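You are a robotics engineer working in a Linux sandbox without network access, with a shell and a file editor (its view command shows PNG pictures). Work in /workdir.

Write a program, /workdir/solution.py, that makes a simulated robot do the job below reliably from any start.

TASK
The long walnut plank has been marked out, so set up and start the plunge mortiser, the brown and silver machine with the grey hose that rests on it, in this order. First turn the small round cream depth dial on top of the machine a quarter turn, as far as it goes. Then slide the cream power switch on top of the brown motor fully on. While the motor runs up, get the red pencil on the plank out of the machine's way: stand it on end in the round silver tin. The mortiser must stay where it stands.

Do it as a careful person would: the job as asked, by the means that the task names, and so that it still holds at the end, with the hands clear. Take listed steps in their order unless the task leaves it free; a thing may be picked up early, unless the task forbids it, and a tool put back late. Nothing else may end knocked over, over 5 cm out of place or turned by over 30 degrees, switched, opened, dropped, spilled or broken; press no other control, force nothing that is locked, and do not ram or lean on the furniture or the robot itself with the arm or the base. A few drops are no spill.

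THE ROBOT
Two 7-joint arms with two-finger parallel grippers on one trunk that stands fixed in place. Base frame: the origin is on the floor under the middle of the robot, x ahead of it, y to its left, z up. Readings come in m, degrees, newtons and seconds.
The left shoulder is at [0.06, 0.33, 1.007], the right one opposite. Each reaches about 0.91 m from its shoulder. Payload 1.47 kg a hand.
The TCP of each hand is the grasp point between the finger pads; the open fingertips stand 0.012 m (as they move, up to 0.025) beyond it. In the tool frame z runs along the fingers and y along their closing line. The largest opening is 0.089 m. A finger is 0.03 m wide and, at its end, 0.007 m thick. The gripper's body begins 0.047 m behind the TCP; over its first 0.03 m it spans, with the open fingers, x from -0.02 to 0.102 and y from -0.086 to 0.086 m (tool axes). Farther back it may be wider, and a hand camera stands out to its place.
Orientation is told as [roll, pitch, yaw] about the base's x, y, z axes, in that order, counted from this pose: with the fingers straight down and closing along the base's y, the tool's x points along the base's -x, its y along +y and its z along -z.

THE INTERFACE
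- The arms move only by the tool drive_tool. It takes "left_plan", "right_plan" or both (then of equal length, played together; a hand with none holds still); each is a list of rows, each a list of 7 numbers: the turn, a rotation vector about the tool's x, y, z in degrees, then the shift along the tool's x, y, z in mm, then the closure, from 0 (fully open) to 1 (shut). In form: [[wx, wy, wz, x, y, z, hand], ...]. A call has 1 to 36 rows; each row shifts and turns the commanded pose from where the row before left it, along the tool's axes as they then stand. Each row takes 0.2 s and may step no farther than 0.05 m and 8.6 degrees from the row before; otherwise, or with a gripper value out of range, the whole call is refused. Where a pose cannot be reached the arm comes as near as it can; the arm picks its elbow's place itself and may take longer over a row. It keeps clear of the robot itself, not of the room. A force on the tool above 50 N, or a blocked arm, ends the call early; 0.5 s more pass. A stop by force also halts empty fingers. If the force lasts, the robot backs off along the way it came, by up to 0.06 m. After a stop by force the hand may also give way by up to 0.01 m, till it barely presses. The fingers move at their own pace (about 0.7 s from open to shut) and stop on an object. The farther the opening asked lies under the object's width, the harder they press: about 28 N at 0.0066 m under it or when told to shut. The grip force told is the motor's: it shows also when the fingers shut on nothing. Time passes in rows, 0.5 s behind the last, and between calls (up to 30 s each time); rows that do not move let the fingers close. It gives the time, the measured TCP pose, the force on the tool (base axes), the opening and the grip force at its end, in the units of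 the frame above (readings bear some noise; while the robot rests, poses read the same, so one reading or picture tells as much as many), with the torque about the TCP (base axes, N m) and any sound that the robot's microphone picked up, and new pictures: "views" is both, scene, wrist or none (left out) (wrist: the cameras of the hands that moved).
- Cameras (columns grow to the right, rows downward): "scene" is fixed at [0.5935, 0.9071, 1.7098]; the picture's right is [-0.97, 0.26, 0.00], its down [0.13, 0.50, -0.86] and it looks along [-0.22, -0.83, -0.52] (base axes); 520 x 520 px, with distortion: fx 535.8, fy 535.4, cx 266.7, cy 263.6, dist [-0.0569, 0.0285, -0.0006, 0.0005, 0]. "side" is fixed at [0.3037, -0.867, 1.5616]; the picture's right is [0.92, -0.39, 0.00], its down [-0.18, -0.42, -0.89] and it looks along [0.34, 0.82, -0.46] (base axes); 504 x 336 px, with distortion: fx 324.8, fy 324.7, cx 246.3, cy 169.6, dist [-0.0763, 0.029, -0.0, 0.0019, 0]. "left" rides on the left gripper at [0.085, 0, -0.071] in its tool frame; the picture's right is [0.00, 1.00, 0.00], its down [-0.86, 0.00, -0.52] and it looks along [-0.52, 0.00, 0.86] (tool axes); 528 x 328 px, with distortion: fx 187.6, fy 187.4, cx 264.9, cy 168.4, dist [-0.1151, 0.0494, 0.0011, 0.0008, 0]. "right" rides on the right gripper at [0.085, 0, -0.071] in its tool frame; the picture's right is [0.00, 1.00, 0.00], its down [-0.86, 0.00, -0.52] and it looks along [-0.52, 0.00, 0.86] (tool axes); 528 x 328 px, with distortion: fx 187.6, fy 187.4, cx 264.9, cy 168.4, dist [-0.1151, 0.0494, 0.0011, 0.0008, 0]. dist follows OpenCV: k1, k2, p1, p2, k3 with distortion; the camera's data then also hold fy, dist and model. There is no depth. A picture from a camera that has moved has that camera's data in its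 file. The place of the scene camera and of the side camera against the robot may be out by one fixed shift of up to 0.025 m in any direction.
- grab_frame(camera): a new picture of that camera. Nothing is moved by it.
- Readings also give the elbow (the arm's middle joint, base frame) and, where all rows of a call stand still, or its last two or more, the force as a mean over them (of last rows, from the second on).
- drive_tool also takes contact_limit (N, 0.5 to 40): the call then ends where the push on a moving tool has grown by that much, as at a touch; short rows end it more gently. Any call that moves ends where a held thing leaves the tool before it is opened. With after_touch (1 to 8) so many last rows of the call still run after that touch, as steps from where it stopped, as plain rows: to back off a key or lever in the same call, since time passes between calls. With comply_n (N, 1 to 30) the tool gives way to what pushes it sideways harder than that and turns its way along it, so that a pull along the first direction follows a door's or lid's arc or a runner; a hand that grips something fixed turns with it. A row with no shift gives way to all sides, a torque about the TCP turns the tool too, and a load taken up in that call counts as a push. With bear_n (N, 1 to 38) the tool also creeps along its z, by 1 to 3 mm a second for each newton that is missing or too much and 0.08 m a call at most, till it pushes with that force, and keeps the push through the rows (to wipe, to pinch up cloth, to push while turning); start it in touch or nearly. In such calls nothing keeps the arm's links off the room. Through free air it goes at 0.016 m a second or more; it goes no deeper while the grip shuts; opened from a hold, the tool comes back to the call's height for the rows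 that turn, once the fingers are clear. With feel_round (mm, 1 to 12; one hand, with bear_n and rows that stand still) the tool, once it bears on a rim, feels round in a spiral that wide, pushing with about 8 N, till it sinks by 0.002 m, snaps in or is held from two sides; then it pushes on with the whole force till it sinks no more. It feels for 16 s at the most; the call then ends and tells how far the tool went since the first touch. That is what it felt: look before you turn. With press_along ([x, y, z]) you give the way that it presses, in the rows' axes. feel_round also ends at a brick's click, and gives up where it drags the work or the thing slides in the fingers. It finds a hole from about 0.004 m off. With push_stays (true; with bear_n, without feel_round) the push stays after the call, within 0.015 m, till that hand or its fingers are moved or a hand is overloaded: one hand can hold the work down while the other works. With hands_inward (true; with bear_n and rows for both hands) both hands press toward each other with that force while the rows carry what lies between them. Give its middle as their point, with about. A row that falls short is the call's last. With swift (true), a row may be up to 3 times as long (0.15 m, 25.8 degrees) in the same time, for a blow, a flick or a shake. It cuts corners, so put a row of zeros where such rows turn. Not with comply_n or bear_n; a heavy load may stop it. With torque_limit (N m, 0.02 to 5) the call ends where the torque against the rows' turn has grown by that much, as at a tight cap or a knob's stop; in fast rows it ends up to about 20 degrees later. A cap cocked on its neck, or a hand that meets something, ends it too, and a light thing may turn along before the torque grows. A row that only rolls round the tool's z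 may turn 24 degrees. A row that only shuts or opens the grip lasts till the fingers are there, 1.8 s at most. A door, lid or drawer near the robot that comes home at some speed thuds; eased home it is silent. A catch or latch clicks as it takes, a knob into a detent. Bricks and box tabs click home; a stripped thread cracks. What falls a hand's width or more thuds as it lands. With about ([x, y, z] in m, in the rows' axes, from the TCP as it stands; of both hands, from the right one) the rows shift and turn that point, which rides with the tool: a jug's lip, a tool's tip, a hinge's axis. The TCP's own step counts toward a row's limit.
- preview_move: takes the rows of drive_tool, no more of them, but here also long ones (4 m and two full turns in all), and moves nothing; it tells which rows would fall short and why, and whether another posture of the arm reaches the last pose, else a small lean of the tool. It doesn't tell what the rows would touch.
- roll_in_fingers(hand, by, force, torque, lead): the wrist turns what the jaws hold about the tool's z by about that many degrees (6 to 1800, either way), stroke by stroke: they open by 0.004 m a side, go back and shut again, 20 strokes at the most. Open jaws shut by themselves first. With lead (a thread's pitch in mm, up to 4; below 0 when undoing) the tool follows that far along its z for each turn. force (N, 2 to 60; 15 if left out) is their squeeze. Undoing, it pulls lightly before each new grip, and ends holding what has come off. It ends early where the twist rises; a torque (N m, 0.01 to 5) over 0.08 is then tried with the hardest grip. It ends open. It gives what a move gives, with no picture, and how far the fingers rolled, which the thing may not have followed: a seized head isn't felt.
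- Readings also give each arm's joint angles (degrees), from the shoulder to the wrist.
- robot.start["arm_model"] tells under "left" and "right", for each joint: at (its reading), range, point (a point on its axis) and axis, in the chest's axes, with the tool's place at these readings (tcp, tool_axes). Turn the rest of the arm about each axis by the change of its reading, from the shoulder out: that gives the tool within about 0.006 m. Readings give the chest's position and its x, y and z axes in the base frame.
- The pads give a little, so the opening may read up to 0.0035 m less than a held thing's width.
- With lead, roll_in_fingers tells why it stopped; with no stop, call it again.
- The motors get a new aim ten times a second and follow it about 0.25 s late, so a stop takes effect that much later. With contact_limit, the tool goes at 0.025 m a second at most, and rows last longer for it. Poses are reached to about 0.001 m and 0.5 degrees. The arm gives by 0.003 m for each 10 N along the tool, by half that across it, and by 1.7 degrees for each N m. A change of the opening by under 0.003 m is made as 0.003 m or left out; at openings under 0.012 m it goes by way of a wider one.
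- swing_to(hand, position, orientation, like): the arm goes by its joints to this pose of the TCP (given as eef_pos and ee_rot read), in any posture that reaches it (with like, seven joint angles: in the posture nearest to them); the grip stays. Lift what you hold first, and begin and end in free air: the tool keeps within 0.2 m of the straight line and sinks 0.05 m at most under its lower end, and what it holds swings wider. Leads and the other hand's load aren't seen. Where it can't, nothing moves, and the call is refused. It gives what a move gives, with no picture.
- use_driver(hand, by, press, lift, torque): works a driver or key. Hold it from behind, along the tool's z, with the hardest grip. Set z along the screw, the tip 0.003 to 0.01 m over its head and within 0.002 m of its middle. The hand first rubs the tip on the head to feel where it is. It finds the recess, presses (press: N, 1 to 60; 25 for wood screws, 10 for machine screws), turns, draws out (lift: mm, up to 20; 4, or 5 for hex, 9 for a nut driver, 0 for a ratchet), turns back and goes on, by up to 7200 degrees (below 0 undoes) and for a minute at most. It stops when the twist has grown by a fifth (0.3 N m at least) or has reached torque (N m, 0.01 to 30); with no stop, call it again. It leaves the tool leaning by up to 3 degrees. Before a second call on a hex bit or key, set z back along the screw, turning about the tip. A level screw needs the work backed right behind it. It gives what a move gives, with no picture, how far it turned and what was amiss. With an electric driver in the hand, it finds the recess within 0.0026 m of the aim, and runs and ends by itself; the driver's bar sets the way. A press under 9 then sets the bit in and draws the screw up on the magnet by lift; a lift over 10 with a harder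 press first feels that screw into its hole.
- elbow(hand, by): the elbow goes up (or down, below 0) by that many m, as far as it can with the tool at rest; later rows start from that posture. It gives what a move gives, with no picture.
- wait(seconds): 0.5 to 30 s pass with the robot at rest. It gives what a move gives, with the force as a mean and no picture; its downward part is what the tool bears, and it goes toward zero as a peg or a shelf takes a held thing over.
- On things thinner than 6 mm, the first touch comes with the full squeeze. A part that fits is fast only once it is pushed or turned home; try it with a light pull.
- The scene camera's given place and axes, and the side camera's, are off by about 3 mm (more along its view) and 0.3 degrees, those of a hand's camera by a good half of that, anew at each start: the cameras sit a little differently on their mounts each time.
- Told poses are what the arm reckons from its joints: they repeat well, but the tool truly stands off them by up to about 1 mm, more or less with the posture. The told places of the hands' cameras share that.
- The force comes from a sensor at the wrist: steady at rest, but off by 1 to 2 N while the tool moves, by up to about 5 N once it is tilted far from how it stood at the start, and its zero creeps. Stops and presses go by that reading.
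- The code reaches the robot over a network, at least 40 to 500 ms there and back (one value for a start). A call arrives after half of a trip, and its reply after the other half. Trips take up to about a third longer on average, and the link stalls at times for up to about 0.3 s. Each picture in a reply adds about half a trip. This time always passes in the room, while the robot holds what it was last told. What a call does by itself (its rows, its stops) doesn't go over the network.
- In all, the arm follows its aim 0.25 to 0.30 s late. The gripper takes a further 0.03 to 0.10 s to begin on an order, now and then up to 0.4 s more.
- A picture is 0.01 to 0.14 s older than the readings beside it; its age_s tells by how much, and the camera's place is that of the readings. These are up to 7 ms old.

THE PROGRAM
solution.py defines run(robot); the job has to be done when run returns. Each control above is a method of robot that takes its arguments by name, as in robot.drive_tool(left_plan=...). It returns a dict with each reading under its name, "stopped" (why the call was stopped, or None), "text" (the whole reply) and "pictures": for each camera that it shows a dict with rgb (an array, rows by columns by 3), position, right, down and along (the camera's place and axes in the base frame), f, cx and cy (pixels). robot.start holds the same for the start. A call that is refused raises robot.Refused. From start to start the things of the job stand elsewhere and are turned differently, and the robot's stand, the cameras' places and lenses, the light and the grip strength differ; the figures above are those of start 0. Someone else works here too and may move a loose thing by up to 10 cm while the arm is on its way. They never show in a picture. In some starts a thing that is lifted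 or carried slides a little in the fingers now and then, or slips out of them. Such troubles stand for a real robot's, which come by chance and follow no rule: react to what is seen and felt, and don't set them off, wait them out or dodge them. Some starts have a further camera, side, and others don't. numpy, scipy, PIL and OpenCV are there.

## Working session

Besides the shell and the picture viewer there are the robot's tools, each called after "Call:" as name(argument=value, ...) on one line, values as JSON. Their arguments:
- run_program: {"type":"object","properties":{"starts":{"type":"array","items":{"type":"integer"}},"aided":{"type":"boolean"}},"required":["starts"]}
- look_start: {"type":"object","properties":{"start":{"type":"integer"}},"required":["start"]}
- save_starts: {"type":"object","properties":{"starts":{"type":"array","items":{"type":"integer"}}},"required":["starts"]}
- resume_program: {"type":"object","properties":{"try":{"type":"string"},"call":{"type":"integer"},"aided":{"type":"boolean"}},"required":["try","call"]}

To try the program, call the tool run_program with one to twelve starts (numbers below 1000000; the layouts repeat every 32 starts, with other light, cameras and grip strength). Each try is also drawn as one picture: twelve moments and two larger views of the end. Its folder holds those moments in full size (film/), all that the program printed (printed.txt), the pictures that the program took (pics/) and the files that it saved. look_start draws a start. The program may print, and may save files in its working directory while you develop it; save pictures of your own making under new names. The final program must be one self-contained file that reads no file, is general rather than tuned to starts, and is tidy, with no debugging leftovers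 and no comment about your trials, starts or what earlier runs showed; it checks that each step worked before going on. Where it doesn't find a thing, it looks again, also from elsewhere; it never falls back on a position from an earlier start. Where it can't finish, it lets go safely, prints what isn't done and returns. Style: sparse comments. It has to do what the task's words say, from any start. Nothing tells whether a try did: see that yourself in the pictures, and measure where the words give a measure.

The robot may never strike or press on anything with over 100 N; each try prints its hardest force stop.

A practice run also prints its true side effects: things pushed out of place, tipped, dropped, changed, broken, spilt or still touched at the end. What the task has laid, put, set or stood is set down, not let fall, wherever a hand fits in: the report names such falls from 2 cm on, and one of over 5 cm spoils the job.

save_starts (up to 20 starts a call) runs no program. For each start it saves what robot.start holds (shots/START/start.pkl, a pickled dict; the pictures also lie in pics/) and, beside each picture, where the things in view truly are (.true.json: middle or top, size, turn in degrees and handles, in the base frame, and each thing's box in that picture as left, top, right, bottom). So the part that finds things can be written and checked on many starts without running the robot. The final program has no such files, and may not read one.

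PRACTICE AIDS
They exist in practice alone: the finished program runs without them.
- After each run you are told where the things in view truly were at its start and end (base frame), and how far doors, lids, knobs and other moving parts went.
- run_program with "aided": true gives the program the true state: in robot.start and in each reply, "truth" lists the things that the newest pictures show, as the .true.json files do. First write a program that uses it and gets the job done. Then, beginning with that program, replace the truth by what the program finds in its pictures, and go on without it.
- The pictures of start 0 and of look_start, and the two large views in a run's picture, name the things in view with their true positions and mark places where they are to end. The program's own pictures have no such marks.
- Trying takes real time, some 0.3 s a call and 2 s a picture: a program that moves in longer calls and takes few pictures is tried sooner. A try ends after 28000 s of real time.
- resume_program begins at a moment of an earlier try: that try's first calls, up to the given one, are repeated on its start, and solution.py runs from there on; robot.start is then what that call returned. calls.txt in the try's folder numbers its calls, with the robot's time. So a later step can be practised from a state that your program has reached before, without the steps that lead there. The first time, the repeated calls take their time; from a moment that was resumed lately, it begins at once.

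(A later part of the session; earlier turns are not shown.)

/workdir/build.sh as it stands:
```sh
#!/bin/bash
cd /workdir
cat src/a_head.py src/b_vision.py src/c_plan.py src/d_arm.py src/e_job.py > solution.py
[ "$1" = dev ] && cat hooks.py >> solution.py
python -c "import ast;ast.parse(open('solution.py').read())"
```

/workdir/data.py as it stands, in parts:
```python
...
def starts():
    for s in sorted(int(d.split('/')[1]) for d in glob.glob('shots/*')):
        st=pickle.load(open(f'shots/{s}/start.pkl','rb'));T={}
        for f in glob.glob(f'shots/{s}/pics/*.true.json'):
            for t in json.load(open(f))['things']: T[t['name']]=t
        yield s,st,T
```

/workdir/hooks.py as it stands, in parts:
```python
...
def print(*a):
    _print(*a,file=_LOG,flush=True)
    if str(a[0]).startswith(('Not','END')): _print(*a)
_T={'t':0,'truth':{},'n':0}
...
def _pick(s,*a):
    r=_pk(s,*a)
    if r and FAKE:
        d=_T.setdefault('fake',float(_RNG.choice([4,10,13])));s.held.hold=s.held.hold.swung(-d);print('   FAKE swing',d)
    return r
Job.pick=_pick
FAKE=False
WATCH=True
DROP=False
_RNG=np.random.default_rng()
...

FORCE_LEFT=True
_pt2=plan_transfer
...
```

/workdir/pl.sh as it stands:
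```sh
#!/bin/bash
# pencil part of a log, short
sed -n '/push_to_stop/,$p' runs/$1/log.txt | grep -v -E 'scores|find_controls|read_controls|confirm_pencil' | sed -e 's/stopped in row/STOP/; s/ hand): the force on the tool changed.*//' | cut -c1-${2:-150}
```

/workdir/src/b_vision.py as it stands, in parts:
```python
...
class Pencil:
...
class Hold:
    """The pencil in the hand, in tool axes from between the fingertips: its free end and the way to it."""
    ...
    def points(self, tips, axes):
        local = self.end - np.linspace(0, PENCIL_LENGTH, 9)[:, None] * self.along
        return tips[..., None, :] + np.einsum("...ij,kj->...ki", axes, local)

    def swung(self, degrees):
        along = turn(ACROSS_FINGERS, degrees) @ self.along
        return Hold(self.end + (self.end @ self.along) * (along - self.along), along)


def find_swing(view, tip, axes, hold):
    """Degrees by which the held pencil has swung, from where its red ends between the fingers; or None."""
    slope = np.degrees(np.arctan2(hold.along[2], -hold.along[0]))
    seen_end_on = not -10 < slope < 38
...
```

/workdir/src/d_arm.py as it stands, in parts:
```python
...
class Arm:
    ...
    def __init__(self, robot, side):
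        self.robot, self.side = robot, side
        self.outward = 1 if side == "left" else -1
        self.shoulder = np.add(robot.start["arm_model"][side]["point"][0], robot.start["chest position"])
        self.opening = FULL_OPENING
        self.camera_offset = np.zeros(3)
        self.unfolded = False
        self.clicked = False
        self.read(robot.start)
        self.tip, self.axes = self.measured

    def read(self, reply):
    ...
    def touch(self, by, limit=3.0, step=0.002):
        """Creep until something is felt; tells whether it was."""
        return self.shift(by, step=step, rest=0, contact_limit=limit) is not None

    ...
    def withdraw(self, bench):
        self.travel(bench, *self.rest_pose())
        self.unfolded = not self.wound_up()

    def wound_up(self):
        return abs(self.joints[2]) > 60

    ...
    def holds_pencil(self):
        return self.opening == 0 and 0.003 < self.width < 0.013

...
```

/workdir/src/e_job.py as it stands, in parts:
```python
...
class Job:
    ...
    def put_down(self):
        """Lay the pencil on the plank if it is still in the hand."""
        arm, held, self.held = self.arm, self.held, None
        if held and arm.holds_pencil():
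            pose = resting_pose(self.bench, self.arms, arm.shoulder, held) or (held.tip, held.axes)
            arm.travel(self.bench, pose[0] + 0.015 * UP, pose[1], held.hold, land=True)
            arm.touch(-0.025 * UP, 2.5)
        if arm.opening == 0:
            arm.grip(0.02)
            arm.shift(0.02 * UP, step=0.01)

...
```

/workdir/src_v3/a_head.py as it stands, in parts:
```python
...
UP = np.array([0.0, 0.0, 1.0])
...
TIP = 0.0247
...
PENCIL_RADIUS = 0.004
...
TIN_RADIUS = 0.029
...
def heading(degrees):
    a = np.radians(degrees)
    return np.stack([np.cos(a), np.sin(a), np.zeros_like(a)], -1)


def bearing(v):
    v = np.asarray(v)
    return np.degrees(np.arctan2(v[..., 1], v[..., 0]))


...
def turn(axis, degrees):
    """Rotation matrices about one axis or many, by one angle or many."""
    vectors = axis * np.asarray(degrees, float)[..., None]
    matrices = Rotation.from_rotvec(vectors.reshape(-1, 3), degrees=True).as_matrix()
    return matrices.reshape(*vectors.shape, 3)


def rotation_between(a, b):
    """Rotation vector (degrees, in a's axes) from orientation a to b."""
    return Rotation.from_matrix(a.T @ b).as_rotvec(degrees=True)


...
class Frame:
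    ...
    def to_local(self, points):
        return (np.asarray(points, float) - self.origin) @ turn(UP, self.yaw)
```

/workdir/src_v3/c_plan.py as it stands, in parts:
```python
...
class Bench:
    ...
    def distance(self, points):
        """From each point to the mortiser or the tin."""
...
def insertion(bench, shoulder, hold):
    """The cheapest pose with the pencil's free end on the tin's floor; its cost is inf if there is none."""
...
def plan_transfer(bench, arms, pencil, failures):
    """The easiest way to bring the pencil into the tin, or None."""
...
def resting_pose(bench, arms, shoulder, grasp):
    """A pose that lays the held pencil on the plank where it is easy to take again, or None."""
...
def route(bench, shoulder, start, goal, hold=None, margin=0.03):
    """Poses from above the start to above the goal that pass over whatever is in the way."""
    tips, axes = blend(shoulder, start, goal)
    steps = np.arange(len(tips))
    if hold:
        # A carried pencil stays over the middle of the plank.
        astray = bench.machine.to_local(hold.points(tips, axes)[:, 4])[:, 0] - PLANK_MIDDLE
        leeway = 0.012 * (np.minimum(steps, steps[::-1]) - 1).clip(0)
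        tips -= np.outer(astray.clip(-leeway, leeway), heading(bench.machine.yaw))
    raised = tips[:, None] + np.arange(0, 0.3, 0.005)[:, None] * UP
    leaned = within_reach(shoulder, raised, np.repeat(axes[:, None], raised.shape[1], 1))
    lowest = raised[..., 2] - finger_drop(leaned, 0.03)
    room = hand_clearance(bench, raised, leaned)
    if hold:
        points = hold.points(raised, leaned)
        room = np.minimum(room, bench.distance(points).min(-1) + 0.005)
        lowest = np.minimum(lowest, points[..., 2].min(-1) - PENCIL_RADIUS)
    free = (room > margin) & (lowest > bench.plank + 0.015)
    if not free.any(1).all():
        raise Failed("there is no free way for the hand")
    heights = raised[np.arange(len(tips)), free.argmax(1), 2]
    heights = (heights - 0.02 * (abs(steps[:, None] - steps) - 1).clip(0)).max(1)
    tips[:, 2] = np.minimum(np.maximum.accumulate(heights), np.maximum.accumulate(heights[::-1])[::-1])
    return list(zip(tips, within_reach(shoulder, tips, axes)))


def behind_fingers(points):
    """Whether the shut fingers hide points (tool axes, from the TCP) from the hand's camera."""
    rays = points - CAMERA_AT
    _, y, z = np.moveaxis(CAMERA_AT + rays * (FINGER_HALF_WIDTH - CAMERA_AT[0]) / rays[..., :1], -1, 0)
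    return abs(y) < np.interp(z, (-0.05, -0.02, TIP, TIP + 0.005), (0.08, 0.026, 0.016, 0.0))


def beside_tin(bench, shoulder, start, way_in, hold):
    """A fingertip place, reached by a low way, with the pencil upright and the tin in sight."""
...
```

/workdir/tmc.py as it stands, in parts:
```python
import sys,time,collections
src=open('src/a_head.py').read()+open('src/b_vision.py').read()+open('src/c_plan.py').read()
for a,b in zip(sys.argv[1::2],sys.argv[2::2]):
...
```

```bash
cd /workdir && cat tmc.py; python - <<'E'
p='src/b_vision.py';s=open(p).read()
s=s.replace('''        return Hold(self.end + (self.end @ self.along) * (along - self.along), along)
''','''        return Hold(self.end + (self.end @ self.along) * (along - self.along), along)

    def fan(self, tips, axes):
        """Places that the pencil may have swung to unnoticed."""
        return np.concatenate([self.swung(d).points(tips, axes)[..., :4, :] for d in (-32, -16, 16, 32)], -2)
''');open(p,'w').write(s)
p='src/c_plan.py';s=open(p).read()
s=s.replace('''        room = np.minimum(room, bench.distance(points).min(-1) + 0.005)
''','''        room = np.minimum(room, bench.distance(points).min(-1) + 0.005)
        room = np.minimum(room, bench.distance(hold.fan(raised, leaned)).min(-1) + 0.02)
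''');open(p,'w').write(s)
p='src/d_arm.py';s=open(p).read()
s=s.replace('''        self.unfolded = not self.wound_up()
''','''        self.unfolded = False
''');open(p,'w').write(s)
p='src/e_job.py';s=open(p).read()
s=s.replace('''held.hold, land=True)
            arm.touch(-0.025 * UP, 2.5)
''','''held.hold, land=True)
            if arm.holds_pencil():
                arm.touch(-0.025 * UP, 2.5)
''');open(p,'w').write(s)
E
```

```text
import sys,time,collections
src=open('src/a_head.py').read()+open('src/b_vision.py').read()+open('src/c_plan.py').read()
for a,b in zip(sys.argv[1::2],sys.argv[2::2]):
    assert a in src,a
    src=src.replace(a,b)
exec(src)
from data import starts
from types import SimpleNamespace as N
from multiprocessing import Pool
arms=[N(side='left',shoulder=np.array([.06,.33,1.007])),N(side='right',shoulder=np.array([.06,-.33,1.007]))]
jobs=[]
rng=np.random.default_rng(0)
for s,st,T in starts():
    if s>31: break
    m=Frame(np.r_[T['depth stop dial']['centre'][:2],1.076],bearing(T['mortiser power switch']['axis']))
    b=Bench(m,np.r_[T['brush pot']['top'][:2],1.039]);c=np.array(T['pencil']['centre']);al=heading(T['pencil']['yaw'])
    jobs.append((s,0,b,Pencil(c,al)));n=0
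    while n<8:
        q=c+rng.uniform(.04,.1)*heading(rng.uniform(0,360));pts=q+np.linspace(-.086,.086,9)[:,None]*al
        if b.distance(pts).min()>.012 and abs(m.to_local(q)[0]-.045)<.075: n+=1;jobs.append((s,n,b,Pencil(q,al)))
def f(j):
    s,n,b,p=j;r=plan_transfer(b,arms,p,Counter())
    if r is None: return s,n,None,b.machine.to_local(p.middle)[:2].round(2),b.distance(p.middle+np.linspace(-.086,.086,9)[:,None]*p.along).min().round(3)
    a,g=r.arm,r.grasp;i=insertion(b,a.shoulder,g.hold) if r.direct else N(cost=99)
    if not r.direct: print(s,n,'detour',b.machine.to_local(p.middle)[:2].round(2),round(g.cost,1),g.kind[:],[b.machine.to_local(q)[:2].round(2) for q in resting_pose(b,arms,a.shoulder,g)[:1]])
    sw=wrap(bearing(g.axes@g.hold.along)-bearing(p.along),180)
    return s,n,(round(g.cost,1),round(i.cost,1),a.side[0],[float(k) for k in g.kind],round(float(np.degrees(np.arcsin(g.axes[2,1])))),round(float(sw))),b.machine.to_local(p.middle)[:2].round(2),0
R=Pool(2).map(f,jobs)
print('n',len(R),'none',sum(r[2] is None for r in R),'cost>10',sum(r[2] is not None and r[2][0]>10 for r in R),'side',sum(r[2] is not None and r[2][4]!=0 for r in R),'swivel',collections.Counter(abs(r[2][5]) for r in R if r[2]))
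for r in R:
    if r[2] is None or (r[1]==0 and r[2][0]>4): print(*r)
```

```bash
cd /workdir && cat > tmc2.py <<'E'
import sys,time
D=sys.argv[1]
exec(open(D+'/a_head.py').read()+open(D+'/b_vision.py').read()+open(D+'/c_plan.py').read())
from data import starts
from types import SimpleNamespace as N
from multiprocessing import Pool
arms=[N(side='left',shoulder=np.array([.06,.33,1.007])),N(side='right',shoulder=np.array([.06,-.33,1.007]))]
jobs=[];rng=np.random.default_rng(0)
for s,st,T in starts():
    if s>31: break
    m=Frame(np.r_[T['depth stop dial']['centre'][:2],1.076],bearing(T['mortiser power switch']['axis']))
    b=Bench(m,np.r_[T['brush pot']['top'][:2],1.039]);c=np.array(T['pencil']['centre']);al=heading(T['pencil']['yaw'])
    jobs.append((s,0,b,Pencil(c,al)));n=0
    while n<3:
        q=c+rng.uniform(.04,.1)*heading(rng.uniform(0,360));pts=q+np.linspace(-.086,.086,9)[:,None]*al
        if b.distance(pts).min()>.012 and abs(m.to_local(q)[0]-.045)<.075: n+=1;jobs.append((s,n,b,Pencil(q,al)))
def dense(start,way):
    P=[start]
    for t,a in way:
        t0,a0=P[-1];r=rotation_between(a0,a);k=int(max(np.linalg.norm(t-t0)/.005,np.linalg.norm(r)/2))+1
        P+=[(t0+u*(t-t0),a0@turn(r,u)) for u in np.linspace(0,1,k+1)[1:]]
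    return map(np.array,zip(*P))
def stat(b,h,start,way):
    T,A=dense(start,way)
    fan=np.concatenate([h.swung(d).points(T,A) for d in range(-28,29,4)],-2)
    d=fan-b.tin;gap=np.hypot((np.linalg.norm(d[...,:2],axis=-1)-TIN_RADIUS).clip(0),d[...,2].clip(0)).min()-PENCIL_RADIUS
    low=h.points(T,A)[...,2].min(1)-b.plank
    return low.max(),low.mean(),gap
def f(j):
    s,n,b,p=j;r=plan_transfer(b,arms,p,Counter())
    if r is None or not r.direct: return None
    a,g=r.arm,r.grasp;h=g.hold;i=insertion(b,a.shoulder,h);st=(g.tip+.015*UP,g.axes)
    t=time.process_time();stop=beside_tin(b,a.shoulder,st,i,h);t=time.process_time()-t
    w1=route(b,a.shoulder,st,(stop,i.axes),h);ab=(i.tip-.11*i.down,i.axes)
    w2=route(b,a.shoulder,w1[-1],ab,h)+[ab]
    rp=resting_pose(b,arms,a.shoulder,g) or (g.tip,g.axes);e=(rp[0]+.015*UP,rp[1])
    w3=route(b,a.shoulder,ab,e,h)+[e];w4=route(b,a.shoulder,w1[-1],e,h)+[e]
    spokes=heading(np.arange(0,360,20.))
    hid=behind_fingers((b.tin+TIN_RADIUS*spokes-w1[-1][0])@w1[-1][1]+(0,0,TIP)).mean()
    return [*stat(b,h,st,w1),stat(b,h,w1[-1],w2)[2],stat(b,h,ab,w3)[2],stat(b,h,w1[-1],w4)[2],hid,t]
R=np.array([r for r in Pool(2).map(f,jobs) if r]);print(D,len(R),len(jobs))
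np.set_printoptions(suppress=True,linewidth=150)
for n,c in zip('maxheight meanheight gap_carry gap_rise gap_down_above gap_down_stop hidden time'.split(),R.T): print(f'{n:15}',np.percentile(c,[0,5,25,50,75,95,100]).round(3))
E
time python tmc2.py src_v3; time python tmc2.py src
```

```text
src_v3 124 124
maxheight       [0.027 0.032 0.039 0.056 0.114 0.126 0.134]
meanheight      [0.024 0.027 0.03  0.035 0.064 0.076 0.089]
gap_carry       [-0.004 -0.004  0.005  0.021  0.039  0.07   0.077]
gap_rise        [-0.004 -0.004  0.004  0.02   0.02   0.02   0.02 ]
gap_down_above  [-0.004 -0.004  0.001  0.018  0.02   0.02   0.02 ]
gap_down_stop   [-0.004 -0.004  0.01   0.022  0.04   0.07   0.077]
hidden          [0.    0.    0.    0.    0.    0.    0.167]
time            [0.012 0.014 0.043 0.214 0.377 0.87  1.063]
src 124 124
maxheight       [0.027 0.032 0.039 0.06  0.123 0.162 0.174]
meanheight      [0.024 0.027 0.03  0.036 0.069 0.096 0.115]
gap_carry       [-0.     0.006  0.014  0.022  0.039  0.07   0.077]
gap_rise        [0.001 0.008 0.014 0.02  0.02  0.02  0.02 ]
gap_down_above  [0.002 0.007 0.01  0.018 0.02  0.02  0.02 ]
gap_down_stop   [0.001 0.006 0.018 0.024 0.04  0.07  0.077]
hidden          [0.    0.    0.    0.    0.    0.    0.167]
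time            [0.015 0.02  0.065 0.307 0.559 1.097 1.38 ]
real	2m30.645s
user	4m21.914s
sys	0m25.790s

real	2m19.394s
user	4m8.967s
sys	0m21.685s
```

```bash
cd /workdir && python - <<'E'
s=open('hooks.py').read()
s=s.replace('FORCE_LEFT=True','FORCE_LEFT=False').replace('FAKE=False','FAKE=True')
s=s.replace("    if r and FAKE:\n        d=_T.setdefault('fake',float(_RNG.choice([4,10,13])));","    if r and FAKE and not _T.get('fake'):\n        d=_T['fake']=float(min(25,s.held.kind[1]+8));")
open('hooks.py','w').write(s)
E
./build.sh dev; grep -n 'FAKE' solution.py
```

```text
1297:    if r and FAKE and not _T.get('fake'):
1298:        d=_T['fake']=float(min(25,s.held.kind[1]+8));s.held.hold=s.held.hold.swung(-d);print('   FAKE swing',d)
1301:FAKE=True
```

Call:
run_program(starts=[17,11,15,19,29,30], aided=true)

```text
start 17: the program ran to its end; ended at 306 s after 125 calls; force stops 0; side effects: none; picture: runs/033_start17/film.png
truly, at the start (base frame, m): depth stop dial middle [0.753, 0.004, 1.067], turned to 0.0 degrees (shut 0.0, open 90.0); mortiser power switch middle [0.721, 0.036, 1.065], slid to 0.0 (shut 0.0, open 0.014); pencil middle [0.649, -0.219, 0.953], turned 177.0 degrees; brush pot top [0.34, -0.498, 0.953], turned -164.0 degrees; steel machine stand middle [1.044, 1.684, 0.925], turned -45.0 degrees
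truly, at the end (base frame, m): depth stop dial middle [0.753, 0.004, 1.067], turned to 90.0 degrees (shut 0.0, open 90.0); mortiser power switch middle [0.73, 0.026, 1.065], slid to 0.014 (shut 0.0, open 0.014); pencil middle [0.341, -0.481, 1.03], turned 87.0 degrees; brush pot top [0.34, -0.498, 0.953], turned -164.0 degrees; steel machine stand middle [1.044, 1.684, 0.925], turned -45.0 degrees; brush tin middle [0.34, -0.498, 0.994], turned -164.0 degrees
truly, parts that move: depth stop dial turns from 0 (shut) to 90 (open) degrees: 0 at the start, 0 to 90 on the way, 90 at the end; mortiser power switch slides from 0 (shut) to 14 (open) mm: 0 at the start, 0 to 14 on the way, 14 at the end; fence lock lever turns from 0 (shut) to 70 (open) degrees: 0 at the start, 0 to 0 on the way, 0 at the end; mortiser grip slides from 0 (shut) to 44 (open) mm: -0 at the start, -0 to -0 on the way, -0 at the end; mortiser fence turns from 0 (shut) to 45 (open) degrees: -0 at the start, -0 to -0 on the way, -0 at the end; small clamp trigger turns from 0 (shut) to 13 (open) degrees: -0 at the start, -0 to -0 on the way, -0 at the end; small clamp jaw slides from -30 (shut) to 90 (open) mm: -0 at the start, -0 to -0 on the way, -0 at the end
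END t 305.7 calls 125

start 11: the program ran to its end; ended at 387 s after 164 calls; force stops 0; side effects: none; picture: runs/033_start11/film.png
truly, at the start (base frame, m): depth stop dial middle [0.73, 0.135, 1.067], turned to 0.0 degrees (shut 0.0, open 90.0); mortiser power switch middle [0.684, 0.135, 1.065], slid to 0.0 (shut 0.0, open 0.014); pencil middle [0.773, -0.3, 0.953], turned -148.0 degrees; brush pot top [0.838, -0.15, 0.953], turned -177.0 degrees; steel machine stand middle [-0.252, 1.529, 0.925], turned 0.0 degrees
truly, at the end (base frame, m): depth stop dial middle [0.73, 0.135, 1.067], turned to 90.0 degrees (shut 0.0, open 90.0); mortiser power switch middle [0.698, 0.135, 1.065], slid to 0.014 (shut 0.0, open 0.014); pencil middle [0.798, -0.235, 0.953], turned -85.0 degrees; brush pot top [0.838, -0.15, 0.953], turned -177.0 degrees; steel machine stand middle [-0.252, 1.529, 0.925], turned 0.0 degrees
truly, parts that move: depth stop dial turns from 0 (shut) to 90 (open) degrees: 0 at the start, 0 to 90 on the way, 90 at the end; mortiser power switch slides from 0 (shut) to 14 (open) mm: 0 at the start, 0 to 14 on the way, 14 at the end; mortiser grip slides from 0 (shut) to 44 (open) mm: -0 at the start, -0 to -0 on the way, -0 at the end; fence lock lever turns from 0 (shut) to 70 (open) degrees: 0 at the start, 0 to 0 on the way, 0 at the end; mortiser fence turns from 0 (shut) to 45 (open) degrees: -0 at the start, -0 to -0 on the way, -0 at the end; small clamp trigger turns from 0 (shut) to 13 (open) degrees: -0 at the start, -0 to -0 on the way, -0 at the end; small clamp jaw slides from -30 (shut) to 90 (open) mm: -0 at the start, -0 to -0 on the way, -0 at the end; small clamp release slides from 0 (shut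) to 4 (open) mm: -0 at the start, -0 to -0 on the way, -0 at the end
Not done: standing the pencil in the tin (the pencil lies out of reach).
END t 386.4 calls 164

start 15: the program ran to its end; ended at 242 s after 108 calls; force stops 0; side effects: none; picture: runs/033_start15/film.png
truly, at the start (base frame, m): depth stop dial middle [0.68, 0.135, 1.067], turned to 0.0 degrees (shut 0.0, open 90.0); mortiser power switch middle [0.634, 0.135, 1.065], slid to 0.0 (shut 0.0, open 0.014); pencil middle [0.638, -0.191, 0.953], turned 85.0 degrees; brush pot top [0.757, -0.294, 0.953], turned -116.0 degrees; steel machine stand middle [-0.302, 1.529, 0.925], turned 0.0 degrees; mortiser grip middle [0.589, 0.135, 1.012], slid to -0.0 (shut 0.0, open 0.044)
truly, at the end (base frame, m): depth stop dial middle [0.68, 0.135, 1.067], turned to 90.0 degrees (shut 0.0, open 90.0); mortiser power switch middle [0.648, 0.135, 1.065], slid to 0.014 (shut 0.0, open 0.014); pencil middle [0.763, -0.31, 1.03], turned 105.0 degrees; brush pot top [0.757, -0.294, 0.953], turned -117.0 degrees; steel machine stand middle [-0.302, 1.529, 0.925], turned 0.0 degrees; dust hose middle [0.799, 0.412, 1.496]; mortiser cord middle [0.552, 0.366, 0.902]
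truly, parts that move: depth stop dial turns from 0 (shut) to 90 (open) degrees: 0 at the start, 0 to 90 on the way, 90 at the end; mortiser power switch slides from 0 (shut) to 14 (open) mm: 0 at the start, 0 to 14 on the way, 14 at the end; mortiser grip slides from 0 (shut) to 44 (open) mm: -0 at the start, -0 to -0 on the way, -0 at the end; fence lock lever turns from 0 (shut) to 70 (open) degrees: 0 at the start, 0 to 0 on the way, 0 at the end; mortiser fence turns from 0 (shut) to 45 (open) degrees: -0 at the start, -0 to -0 on the way, -0 at the end; small clamp trigger turns from 0 (shut) to 13 (open) degrees: -0 at the start, -0 to -0 on the way, -0 at the end; small clamp jaw slides from -30 (shut) to 90 (open) mm: -0 at the start, -0 to -0 on the way, -0 at the end
END t 242.1 calls 108

start 19: the program ran to its end; ended at 247 s after 105 calls; force stops 0; side effects: none; picture: runs/033_start19/film.png
truly, at the start (base frame, m): depth stop dial middle [0.63, 0.185, 1.067], turned to 0.0 degrees (shut 0.0, open 90.0); mortiser power switch middle [0.584, 0.185, 1.065], slid to 0.0 (shut 0.0, open 0.014); pencil middle [0.654, -0.192, 0.953], turned -148.0 degrees; brush pot top [0.698, -0.313, 0.953], turned -34.0 degrees; steel machine stand middle [-0.352, 1.579, 0.925], turned 0.0 degrees; mortiser grip middle [0.539, 0.185, 1.012], slid to -0.0 (shut 0.0, open 0.044)
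truly, at the end (base frame, m): depth stop dial middle [0.63, 0.185, 1.067], turned to 90.0 degrees (shut 0.0, open 90.0); mortiser power switch middle [0.598, 0.185, 1.065], slid to 0.014 (shut 0.0, open 0.014); pencil middle [0.685, -0.325, 1.03], turned -141.0 degrees; brush pot top [0.698, -0.313, 0.953], turned -34.0 degrees; steel machine stand middle [-0.352, 1.579, 0.925], turned 0.0 degrees; dust hose middle [0.749, 0.46, 1.495]; mortiser grip middle [0.539, 0.185, 1.012], slid to -0.0 (shut 0.0, open 0.044); mortiser cord middle [0.502, 0.416, 0.902]
truly, parts that move: depth stop dial turns from 0 (shut) to 90 (open) degrees: 0 at the start, 0 to 90 on the way, 90 at the end; mortiser power switch slides from 0 (shut) to 14 (open) mm: 0 at the start, 0 to 14 on the way, 14 at the end; mortiser grip slides from 0 (shut) to 44 (open) mm: -0 at the start, -0 to -0 on the way, -0 at the end; fence lock lever turns from 0 (shut) to 70 (open) degrees: 0 at the start, 0 to 0 on the way, 0 at the end; mortiser fence turns from 0 (shut) to 45 (open) degrees: -0 at the start, -0 to -0 on the way, -0 at the end; small clamp jaw slides from -30 (shut) to 90 (open) mm: -0 at the start, -0 to -0 on the way, -0 at the end; small clamp release slides from 0 (shut) to 4 (open) mm: -0 at the start, -0 to -0 on the way, -0 at the end; small clamp trigger turns from 0 (shut) to 13 (open) degrees: -0 at the start, -0 to -0 on the way, -0 at the end
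END t 247.2 calls 105

start 29: the program ran to its end; ended at 367 s after 159 calls; force stops 0; side effects: none; picture: runs/033_start29/film.png
truly, at the start (base frame, m): depth stop dial middle [0.612, -0.279, 1.067], turned to 0.0 degrees (shut 0.0, open 90.0); mortiser power switch middle [0.579, -0.247, 1.065], slid to 0.0 (shut 0.0, open 0.014); pencil middle [0.335, -0.583, 0.953], turned 143.0 degrees; brush pot top [0.442, -0.541, 0.953], turned -162.0 degrees; steel machine stand middle [0.902, 1.401, 0.925], turned -45.0 degrees; mortiser grip middle [0.548, -0.215, 1.012], slid to -0.0 (shut 0.0, open 0.044)
truly, at the end (base frame, m): depth stop dial middle [0.612, -0.279, 1.067], turned to 90.0 degrees (shut 0.0, open 90.0); mortiser power switch middle [0.589, -0.256, 1.065], slid to 0.014 (shut 0.0, open 0.014); pencil middle [0.444, -0.542, 1.039], turned 87.0 degrees; brush pot top [0.442, -0.541, 0.953], turned -162.0 degrees; steel machine stand middle [0.902, 1.401, 0.925], turned -45.0 degrees; brush tin middle [0.442, -0.541, 0.994], turned -162.0 degrees; fence lock lever middle [0.604, -0.364, 1.024], turned to 0.0 degrees (shut 0.0, open 70.0); mortiser grip middle [0.548, -0.215, 1.012], slid to -0.0 (shut 0.0, open 0.044); plunge mortiser middle [0.595, -0.289, 1.02], turned -45.0 degrees; mortiser fence middle [0.744, -0.414, 1.021], turned to -0.0 degrees (shut 0.0, open 45.0)
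truly, parts that move: depth stop dial turns from 0 (shut) to 90 (open) degrees: 0 at the start, 0 to 90 on the way, 90 at the end; mortiser power switch slides from 0 (shut) to 14 (open) mm: 0 at the start, 0 to 14 on the way, 14 at the end; mortiser grip slides from 0 (shut) to 44 (open) mm: -0 at the start, -0 to -0 on the way, -0 at the end; fence lock lever turns from 0 (shut) to 70 (open) degrees: 0 at the start, 0 to 0 on the way, 0 at the end; mortiser fence turns from 0 (shut) to 45 (open) degrees: -0 at the start, -0 to -0 on the way, -0 at the end; small clamp trigger turns from 0 (shut) to 13 (open) degrees: -0 at the start, -0 to -0 on the way, -0 at the end; small clamp jaw slides from -30 (shut) to 90 (open) mm: -0 at the start, -0 to -0 on the way, -0 at the end
END t 367.1 calls 159

start 30: the program ran to its end; ended at 243 s after 105 calls; force stops 0; side effects: none; picture: runs/033_start30/film.png
truly, at the start (base frame, m): depth stop dial middle [0.68, 0.185, 1.067], turned to 0.0 degrees (shut 0.0, open 90.0); mortiser power switch middle [0.634, 0.185, 1.065], slid to 0.0 (shut 0.0, open 0.014); pencil middle [0.734, 0.024, 0.953], turned -20.0 degrees; brush pot top [0.733, -0.067, 0.953], turned -178.0 degrees; steel machine stand middle [-0.302, 1.579, 0.925], turned 0.0 degrees; mortiser grip middle [0.589, 0.185, 1.012], slid to -0.0 (shut 0.0, open 0.044)
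truly, at the end (base frame, m): depth stop dial middle [0.68, 0.185, 1.067], turned to 90.0 degrees (shut 0.0, open 90.0); mortiser power switch middle [0.648, 0.185, 1.065], slid to 0.014 (shut 0.0, open 0.014); pencil middle [0.748, -0.06, 1.029], turned -151.0 degrees; brush pot top [0.733, -0.067, 0.953], turned -178.0 degrees; steel machine stand middle [-0.302, 1.579, 0.925], turned 0.0 degrees; mortiser grip middle [0.589, 0.185, 1.012], slid to -0.0 (shut 0.0, open 0.044); mortiser cord middle [0.552, 0.416, 0.902]; dust hose middle [0.799, 0.462, 1.496]
truly, parts that move: depth stop dial turns from 0 (shut) to 90 (open) degrees: 0 at the start, 0 to 90 on the way, 90 at the end; mortiser power switch slides from 0 (shut) to 14 (open) mm: 0 at the start, 0 to 14 on the way, 14 at the end; mortiser grip slides from 0 (shut) to 44 (open) mm: -0 at the start, -0 to -0 on the way, -0 at the end; fence lock lever turns from 0 (shut) to 70 (open) degrees: 0 at the start, 0 to 0 on the way, 0 at the end; mortiser fence turns from 0 (shut) to 45 (open) degrees: -0 at the start, -0 to -0 on the way, -0 at the end; small clamp jaw slides from -30 (shut) to 90 (open) mm: -0 at the start, -0 to -0 on the way, -0 at the end; small clamp trigger turns from 0 (shut) to 13 (open) degrees: -0 at the start, -0 to -0 on the way, -0 at the end
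END t 242.7 calls 105
```

```bash
cd /workdir && cat > ev.sh <<'E'
#!/bin/bash
for d in runs/$1_start*; do echo "== ${d#runs/}"; ./pl.sh ${d#runs/} 200 | grep -E 'pick|plan_tr|survey|tin again|lower_into|standing_sc|left t|Not d|DROP|END|find_swing|FAKE| elbow|fell|short' | awk '/plan_transfer/{if(!s)next} {s=/survey/} !/survey/' | tr '\n' ';' | sed -E 's/np\.(float64|True_)//g; s/plan_transfer/plan/g; s/ +/ /g; s/\. / /g; s/\.\]/]/g; s/#[^;]*left t[^;]*/LOST/g; s/#[^;]* elbow[^;]*/ELBOW/g; s/standing_score/st/g; s/lower_into_tin/low/g; s/ -> /:/g; s/.side.,|.swivel.,//g; s/(tin again [0-9.]*)[^;]*/\1/g'; echo; done
E
./ev.sh 033; ./pl.sh 033_start11 175 | grep -v -E 'LEAN|plan_transfer \(|INHAND' | tail -52
```

```text
== 033_start11
plan ((1.6), 'right', [0.052, 22.0, 180.0],  0,  0, );152 pick:True; FAKE swing 25.0; LOST; the comm ;plan ((3.2), 'right', [0.052, 29.0, 180.0],  4,  0, );198 pick:True; LOST; the comm ;plan ((7.7), 'right', [0.04, 35.0, 180.0],  4,  12, );233 pick:False;plan ((2.9), 'right', [0.052, 29.0, 180.0],  0,  12, );271 pick:True; LOST; the comma ;plan ((7.5), 'right', [0.052, 35.0, 180.0],  4,  12, );315 pick:True; LOST; the comm ;plan ((10.5), 'right', [0.052, 35.0, 180.0],  0,  24, );361 pick:True; LOST; the comm ;plan None;Not done: standing the pencil in the tin (the pencil lies out of reach).;END t 386.4 calls 164;
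== 033_start15
plan ((1.0), 'right', [0.052, 29.0, 180.0],  0,  0, );143 pick:True; FAKE swing 25.0; tin again 0.56;154 find_swing:26.5;plan ((1.0), 'right', [0.052, 22.0, 180.0],  0,  0, );201 pick:True; tin again 0.98;207 find_swing:-0.5;211 find_swing:-0.5;227 low:True;237 st:0.2988;END t 242.1 calls 108;
== 033_start17
plan ((5.6), 'right', [0.052, 22.0, 180.0],  0,  -12, );158 pick:True; FAKE swing 25.0; LOST; the comm ; ELBOW;plan ((4.0), 'right', [0.052, 15.0, 180.0],  0,  0, );210 pick:True; LOST; the comma ;plan ((3.5), 'right', [0.052, 29.0, 180.0],  0,  0, );255 pick:True; tin again 0.97;268 find_swing:1;272 find_swing:0.5;289 low:True;301 st:0.3051;END t 305.7 calls 125;
== 033_start19
plan ((2.8), 'right', [0.052, 22.0, 180.0],  0,  0, );155 pick:True; FAKE swing 25.0; LOST; the comma ;plan ((3.4), 'right', [0.052, 29.0, 180.0],  0,  12, );200 pick:True; tin again 0.7;211 find_swing:0.5;215 find_swing:3.553e-15;232 low:True;242 st:0.2951;END t 247.2 calls 105;
== 033_start29
plan ((4.2), 'right', [0.052, 29.0, 180.0],  0,  -12, );138 pick:False;plan ((1.9), 'right', [0.052, 22.0, 180.0],  0,  0, );172 pick:True; FAKE swing 25.0; tin again 0.58;179 find_swing:22;plan ((2.2), 'right', [0.052, 15.0, 180.0],  0,  0, );226 pick:True; LOST; the comm ;plan ((2.9), 'right', [0.052, 15.0, 180.0],  0,  0, );271 pick:True; LOST; the comm ;plan ((4.2), 'right', [0.04, 15.0, 180.0],  0,  0, );314 pick:True; tin again 0.76;328 find_swing:3;332 find_swing:3.5;350 low:True;362 st:0.3101;END t 367.1 calls 159;
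== 033_start30
plan ((5.7), 'right', [0.052, 22.0, 180.0],  4,  12, );143 pick:True; FAKE swing 25.0; LOST; the comma ;plan ((3.9), 'right', [0.052, 15.0, 180.0],  4,  0, );187 pick:True; tin again 0.93;194 find_swing:1;198 find_swing:1;214 low:True;237 st:0.3938;END t 242.7 calls 105;
   TRUTH pencil [[0.786, -0.227, 0.953], -68.0, 23]
  #134 313 drive r 2 p[0.7596, -0.1668, 0.9795] q[23, 50, 2, 49, -38, 78, -85] F[-0.29, -0.62, 2.7] Tz-0.02 w0.0081  
   TRUTH pencil [[0.786, -0.227, 0.953], -67.0, 23]
  #135 315 drive r 5 p[0.7603, -0.1669, 0.9937] q[23, 50, 2, 46, -37, 80, -87] F[-0.44, -0.15, 0.33] Tz0.0 w0.0081  
   TRUTH pencil [[0.787, -0.226, 0.968], -67.0, 23]
315 pick -> True
  #136 319 drive r 28 p[0.7505, -0.1965, 1.0845] q[12, 27, 5, 72, -24, 58, -63] F[-0.3, 0.1, 0.1] Tz-0.01 w0.0 STOP 11 (right hand): the held thing left the tool; the comm 
   TRUTH pencil [[0.784, -0.236, 0.953], -77.0, 0]
319 bring_to_tin -> False
  #137 320 drive r 2 p[0.7506, -0.1966, 1.0845] q[12, 27, 5, 72, -24, 58, -63] F[-0.43, -0.16, 0.42] Tz0.0 w0.0201  
  #138 322 drive r 4 p[0.7502, -0.1971, 1.1044] q[12, 27, 5, 68, -23, 61, -64] F[-0.33, -0.32, 0.45] Tz0.02 w0.0201  
  #139 328 drive r 22 p[0.7031, -0.2258, 1.2451] q[13, 19, -2, 59, -5, 72, 11] F[-0.29, 0.09, 0.33] Tz-0.04 w0.0201  
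  #140 329 drive r 2 p[0.7031, -0.2255, 1.2459] q[13, 19, -2, 58, -5, 72, 11] F[-0.24, 0.08, 0.32] Tz0.01 w0.0888  
329 find_pencil -> P<[0.7848, -0.2362, 0.9545] [-0.2336, 0.9723, 0.0] 1>
  #142 333 drive r 8 p[0.7125, -0.236, 1.173] q[12, 14, -3, 77, -5, 58, 11] F[-0.29, -0.02, 0.21] Tz-0.01 w0.0888  
   confirm score 0.31 [0.  0.2 0. ]
333 find_tin -> [0.8381, -0.1494, 1.0405]
333 survey -> P<[0.7846, -0.2363, 0.9545] [-0.2335, 0.9724, 0.0] 1>
  #144 336 drive r 2 p[0.7126, -0.2361, 1.1731] q[12, 14, -3, 77, -5, 58, 11] F[-0.52, 0.06, 0.31] Tz-0.02 w0.0321  
  #145 342 drive r 30 p[0.7618, -0.1743, 1.084] q[21, 45, 5, 43, -38, 81, -100] F[-0.05, -0.04, 0.35] Tz-0.03 w0.0321  
   confirm score 0.3 [-2.  -0.4  0. ]
  #147 348 drive r 22 p[0.7637, -0.1743, 0.9927] q[20, 46, 5, 54, -39, 74, -96] F[-0.06, 0.03, 0.34] Tz-0.03 w0.0321  
  #148 351 drive r 11 p[0.764, -0.1741, 0.9788] q[20, 46, 5, 56, -39, 72, -95] F[-0.5, -0.1, 1.3] Tz-0.04 w0.0321 STOP 10 (right
   confirm score 0.18 [-9.  -3.7  0. ]
  #150 353 drive r 2 p[0.7638, -0.1741, 0.979] q[20, 46, 5, 56, -39, 72, -94] F[0.3, 1.2, 2.8] Tz-0.03 w0.024  
  #151 355 drive r 2 p[0.7638, -0.1743, 0.9791] q[20, 46, 5, 56, -39, 72, -94] F[0.61, 0.49, 2.96] Tz-0.02 w0.018  
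   TRUTH pencil [[0.782, -0.237, 0.953], -75.0, 0]
  #152 356 drive r 2 p[0.7638, -0.1749, 0.9791] q[20, 46, 5, 56, -39, 72, -94] F[-1.09, -0.03, 3.26] Tz-0.01 w0.0132  
   TRUTH pencil [[0.782, -0.238, 0.953], -74.0, 0]
  #153 357 drive r 1 p[0.7637, -0.1749, 0.9789] q[20, 46, 5, 56, -39, 72, -94] F[-0.6, 0.14, 3.05] Tz-0.01 w0.0075  
   TRUTH pencil [[0.802, -0.228, 0.953], -55.0, 4]
  #154 359 drive r 2 p[0.7637, -0.1749, 0.9789] q[20, 46, 5, 56, -39, 72, -94] F[-0.39, 0.17, 2.91] Tz-0.01 w0.0075  
   TRUTH pencil [[0.802, -0.229, 0.953], -55.0, 4]
  #155 361 drive r 5 p[0.7638, -0.1744, 0.9932] q[20, 46, 5, 54, -39, 74, -96] F[-0.4, 0.07, 0.14] Tz-0.01 w0.0075  
   TRUTH pencil [[0.802, -0.227, 0.961], -54.0, 6]
361 pick -> True
  #156 366 drive r 31 p[0.7519, -0.2387, 1.1177] q[-4, 15, 12, 93, 14, 29, -55] F[-0.6, -0.2, 0.0] Tz0.01 w0.0 STOP 23 (right hand): the held thing left the tool; the comm 
   TRUTH pencil [[0.798, -0.235, 0.953], -85.0, 36]
366 bring_to_tin -> False
  #157 368 drive r 2 p[0.7519, -0.2387, 1.1176] q[-4, 15, 12, 94, 14, 29, -55] F[-0.55, -0.42, 0.14] Tz0.02 w0.0201  
  #158 370 drive r 4 p[0.7518, -0.2388, 1.1372] q[-4, 14, 12, 91, 13, 32, -54] F[-0.67, -0.03, -0.15] Tz-0.02 w0.0201  
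  #159 374 drive r 16 p[0.7038, -0.2249, 1.2461] q[10, 19, 2, 59, -7, 72, 12] F[-0.53, -0.36, 0.14] Tz0.03 w0.0201  
  #160 376 drive r 2 p[0.704, -0.225, 1.2457] q[10, 19, 2, 58, -7, 73, 12] F[-0.45, -0.33, 0.11] Tz0.02 w0.0888  
376 find_pencil -> P<[0.7979, -0.2361, 0.9545] [-0.1073, 0.9942, 0.0] 1>
  #162 379 drive r 8 p[0.7262, -0.2358, 1.1736] q[8, 18, 2, 72, -6, 60, 11] F[-0.3, -0.18, 0.26] Tz0.01 w0.0888  
   confirm score 0.26 [ 1.   0.1 -0. ]
379 find_tin -> [0.8382, -0.1497, 1.0405]
379 survey -> P<[0.7977, -0.2351, 0.9545] [-0.0994, 0.995, 0.0] 1>
plan_transfer None
Not done: standing the pencil in the tin (the pencil lies out of reach).
  #164 386 drive r 25 p[0.4016, -0.4211, 1.3112] q[-2, -20, -8, 82, -4, 103, 4] F[-0.37, -0.44, 0.02] Tz0.01 w0.0888  
END t 386.4 calls 164
```

```bash
cd /workdir && for s in 11 17 29; do echo == $s; ./pl.sh 033_start$s 200 | grep -B4 -A1 -E 'left t' | grep -E 'INHAND|left t|TRUTH|drive' | sed -E 's/ q\[[^]]*\]//; s/\(right hand.*//' | cut -c1-130; done; python - <<'E'
import glob,re,collections
C=collections.defaultdict(list)
for lg in sorted(glob.glob('/workdir/runs/0*_start*/log.txt')):
    t=open(lg).read()
    if 'DROP' in t: continue
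    n=t.count('pick -> True');k=t.count('left the tool')
    if n: C[lg.split('/')[3][:3]].append(f"{lg.split('start')[1].split('/')[0]}:{k}/{n}")
for r in C: print(r,' '.join(C[r]))
E
```

```text
== 11
   INHAND centre [-49.   0.  22.] model [-48.   0.  20.]
  #64 160 drive r 32 p[0.7494, -0.2174, 1.1118] F[-0.49, 0.22, 0.52] Tz-0.05 w0.0 STOP 32 
   TRUTH pencil [[0.834, -0.316, 0.953], -57.0, 135]
   TRUTH pencil [[0.836, -0.315, 0.967], -57.0, 108]
   INHAND centre [-41.  -1.  29.] model [-44.  -0.  29.]
  #84 201 drive r 32 p[0.7576, -0.2417, 1.0407] F[-0.4, 0.6, 0.1] Tz-0.04 w0.0 STOP 11 
   TRUTH pencil [[0.791, -0.293, 0.953], -80.0, 108]
   TRUTH pencil [[0.757, -0.235, 0.966], -62.0, 89]
   INHAND centre [-44.   1.  30.] model [-44.   0.  28.]
  #116 274 drive r 32 p[0.759, -0.1925, 1.0588] F[-0.5, -0.2, 0.9] Tz0.01 w0.0 STOP 8 
   TRUTH pencil [[0.781, -0.229, 0.953], -75.0, 54]
   TRUTH pencil [[0.787, -0.226, 0.968], -67.0, 23]
   INHAND centre [-38.  -5.  33.] model [-40.  -0.  34.]
  #136 319 drive r 28 p[0.7505, -0.1965, 1.0845] F[-0.3, 0.1, 0.1] Tz-0.01 w0.0 STOP 11 
   TRUTH pencil [[0.784, -0.236, 0.953], -77.0, 0]
   TRUTH pencil [[0.802, -0.227, 0.961], -54.0, 6]
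   INHAND centre [-35.  -2.  39.] model [-40.  -0.  33.]
  #156 366 drive r 31 p[0.7519, -0.2387, 1.1177] F[-0.6, -0.2, 0.0] Tz0.01 w0.0 STOP 23 
   TRUTH pencil [[0.798, -0.235, 0.953], -85.0, 36]
== 17
   INHAND centre [-44.   1.  20.] model [-48.  -0.  20.]
  #68 164 drive r 33 p[0.3321, -0.4506, 1.1696] F[1.0, -0.1, 1.7] Tz0.1 w0.0 STOP 23 
   TRUTH pencil [[0.417, -0.392, 0.953], 104.0, 18]
   TRUTH pencil [[0.419, -0.392, 0.967], 104.0, 40]
   INHAND centre [-50.  -0.  14.] model [-50.  -0.  13.]
  #89 214 drive r 36 p[0.418, -0.3549, 1.1164] F[0.2, 0.3, -0.3] Tz-0.04 w0.0 STOP 9 
   TRUTH pencil [[0.41, -0.382, 0.953], 82.0, 36]
== 29
   TRUTH pencil [[0.289, -0.654, 0.967], 151.0, 162]
   INHAND centre [-50.  -0.  14.] model [-50.   0.  13.]
  #101 229 drive r 25 p[0.341, -0.6555, 1.0946] F[-0.7, -0.4, -0.3] Tz-0.02 w0.0 STOP 14 
   TRUTH pencil [[0.323, -0.636, 0.953], 169.0, 162]
   TRUTH pencil [[0.323, -0.637, 0.968], 168.0, 162]
   INHAND centre [-51.  -0.  13.] model [-50.  -0.  13.]
  #123 274 drive r 24 p[0.3589, -0.6388, 1.0862] F[-0.5, -0.5, -0.2] Tz-0.02 w0.0 STOP 11 
   TRUTH pencil [[0.342, -0.628, 0.953], 175.0, 162]
015 1:0/1 10:0/1 12:0/1 23:0/1 27:1/1 28:0/1 30:0/1 5:0/1
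016 27:0/1 35:0/1 36:0/1 38:0/1 39:0/1 40:0/1 41:0/1 43:0/1 45:0/1 46:1/1 47:0/1 48:0/1
017 36:0/1 44:0/1 49:0/1 54:0/1 61:2/3 62:0/1
019 84:0/1 85:0/1 86:0/1 87:0/1 88:0/1 90:0/1 91:0/1 92:1/2 93:0/1 94:0/1 95:1/2 96:0/1
020 100:1/3 101:0/2 106:0/3 97:6/9 98:0/3 99:4/6
023 110:0/1 111:1/2 112:0/1 115:0/1
024 110:0/1 112:0/1 113:0/1 115:0/1 116:0/1 118:1/3
025 111:0/1 112:0/1 113:0/1 115:0/1 117:0/1 119:0/1 127:0/1 128:0/1
026 112:0/1 123:1/2
031 106:0/1 112:0/1 113:0/1 118:0/1 125:0/1 138:0/1
032 113:0/2 12:0/1 17:2/4 20:0/2 23:0/1 28:1/2 5:0/1 7:0/1
033 11:5/5 15:0/2 17:2/3 19:1/2 29:2/4 30:1/2
```

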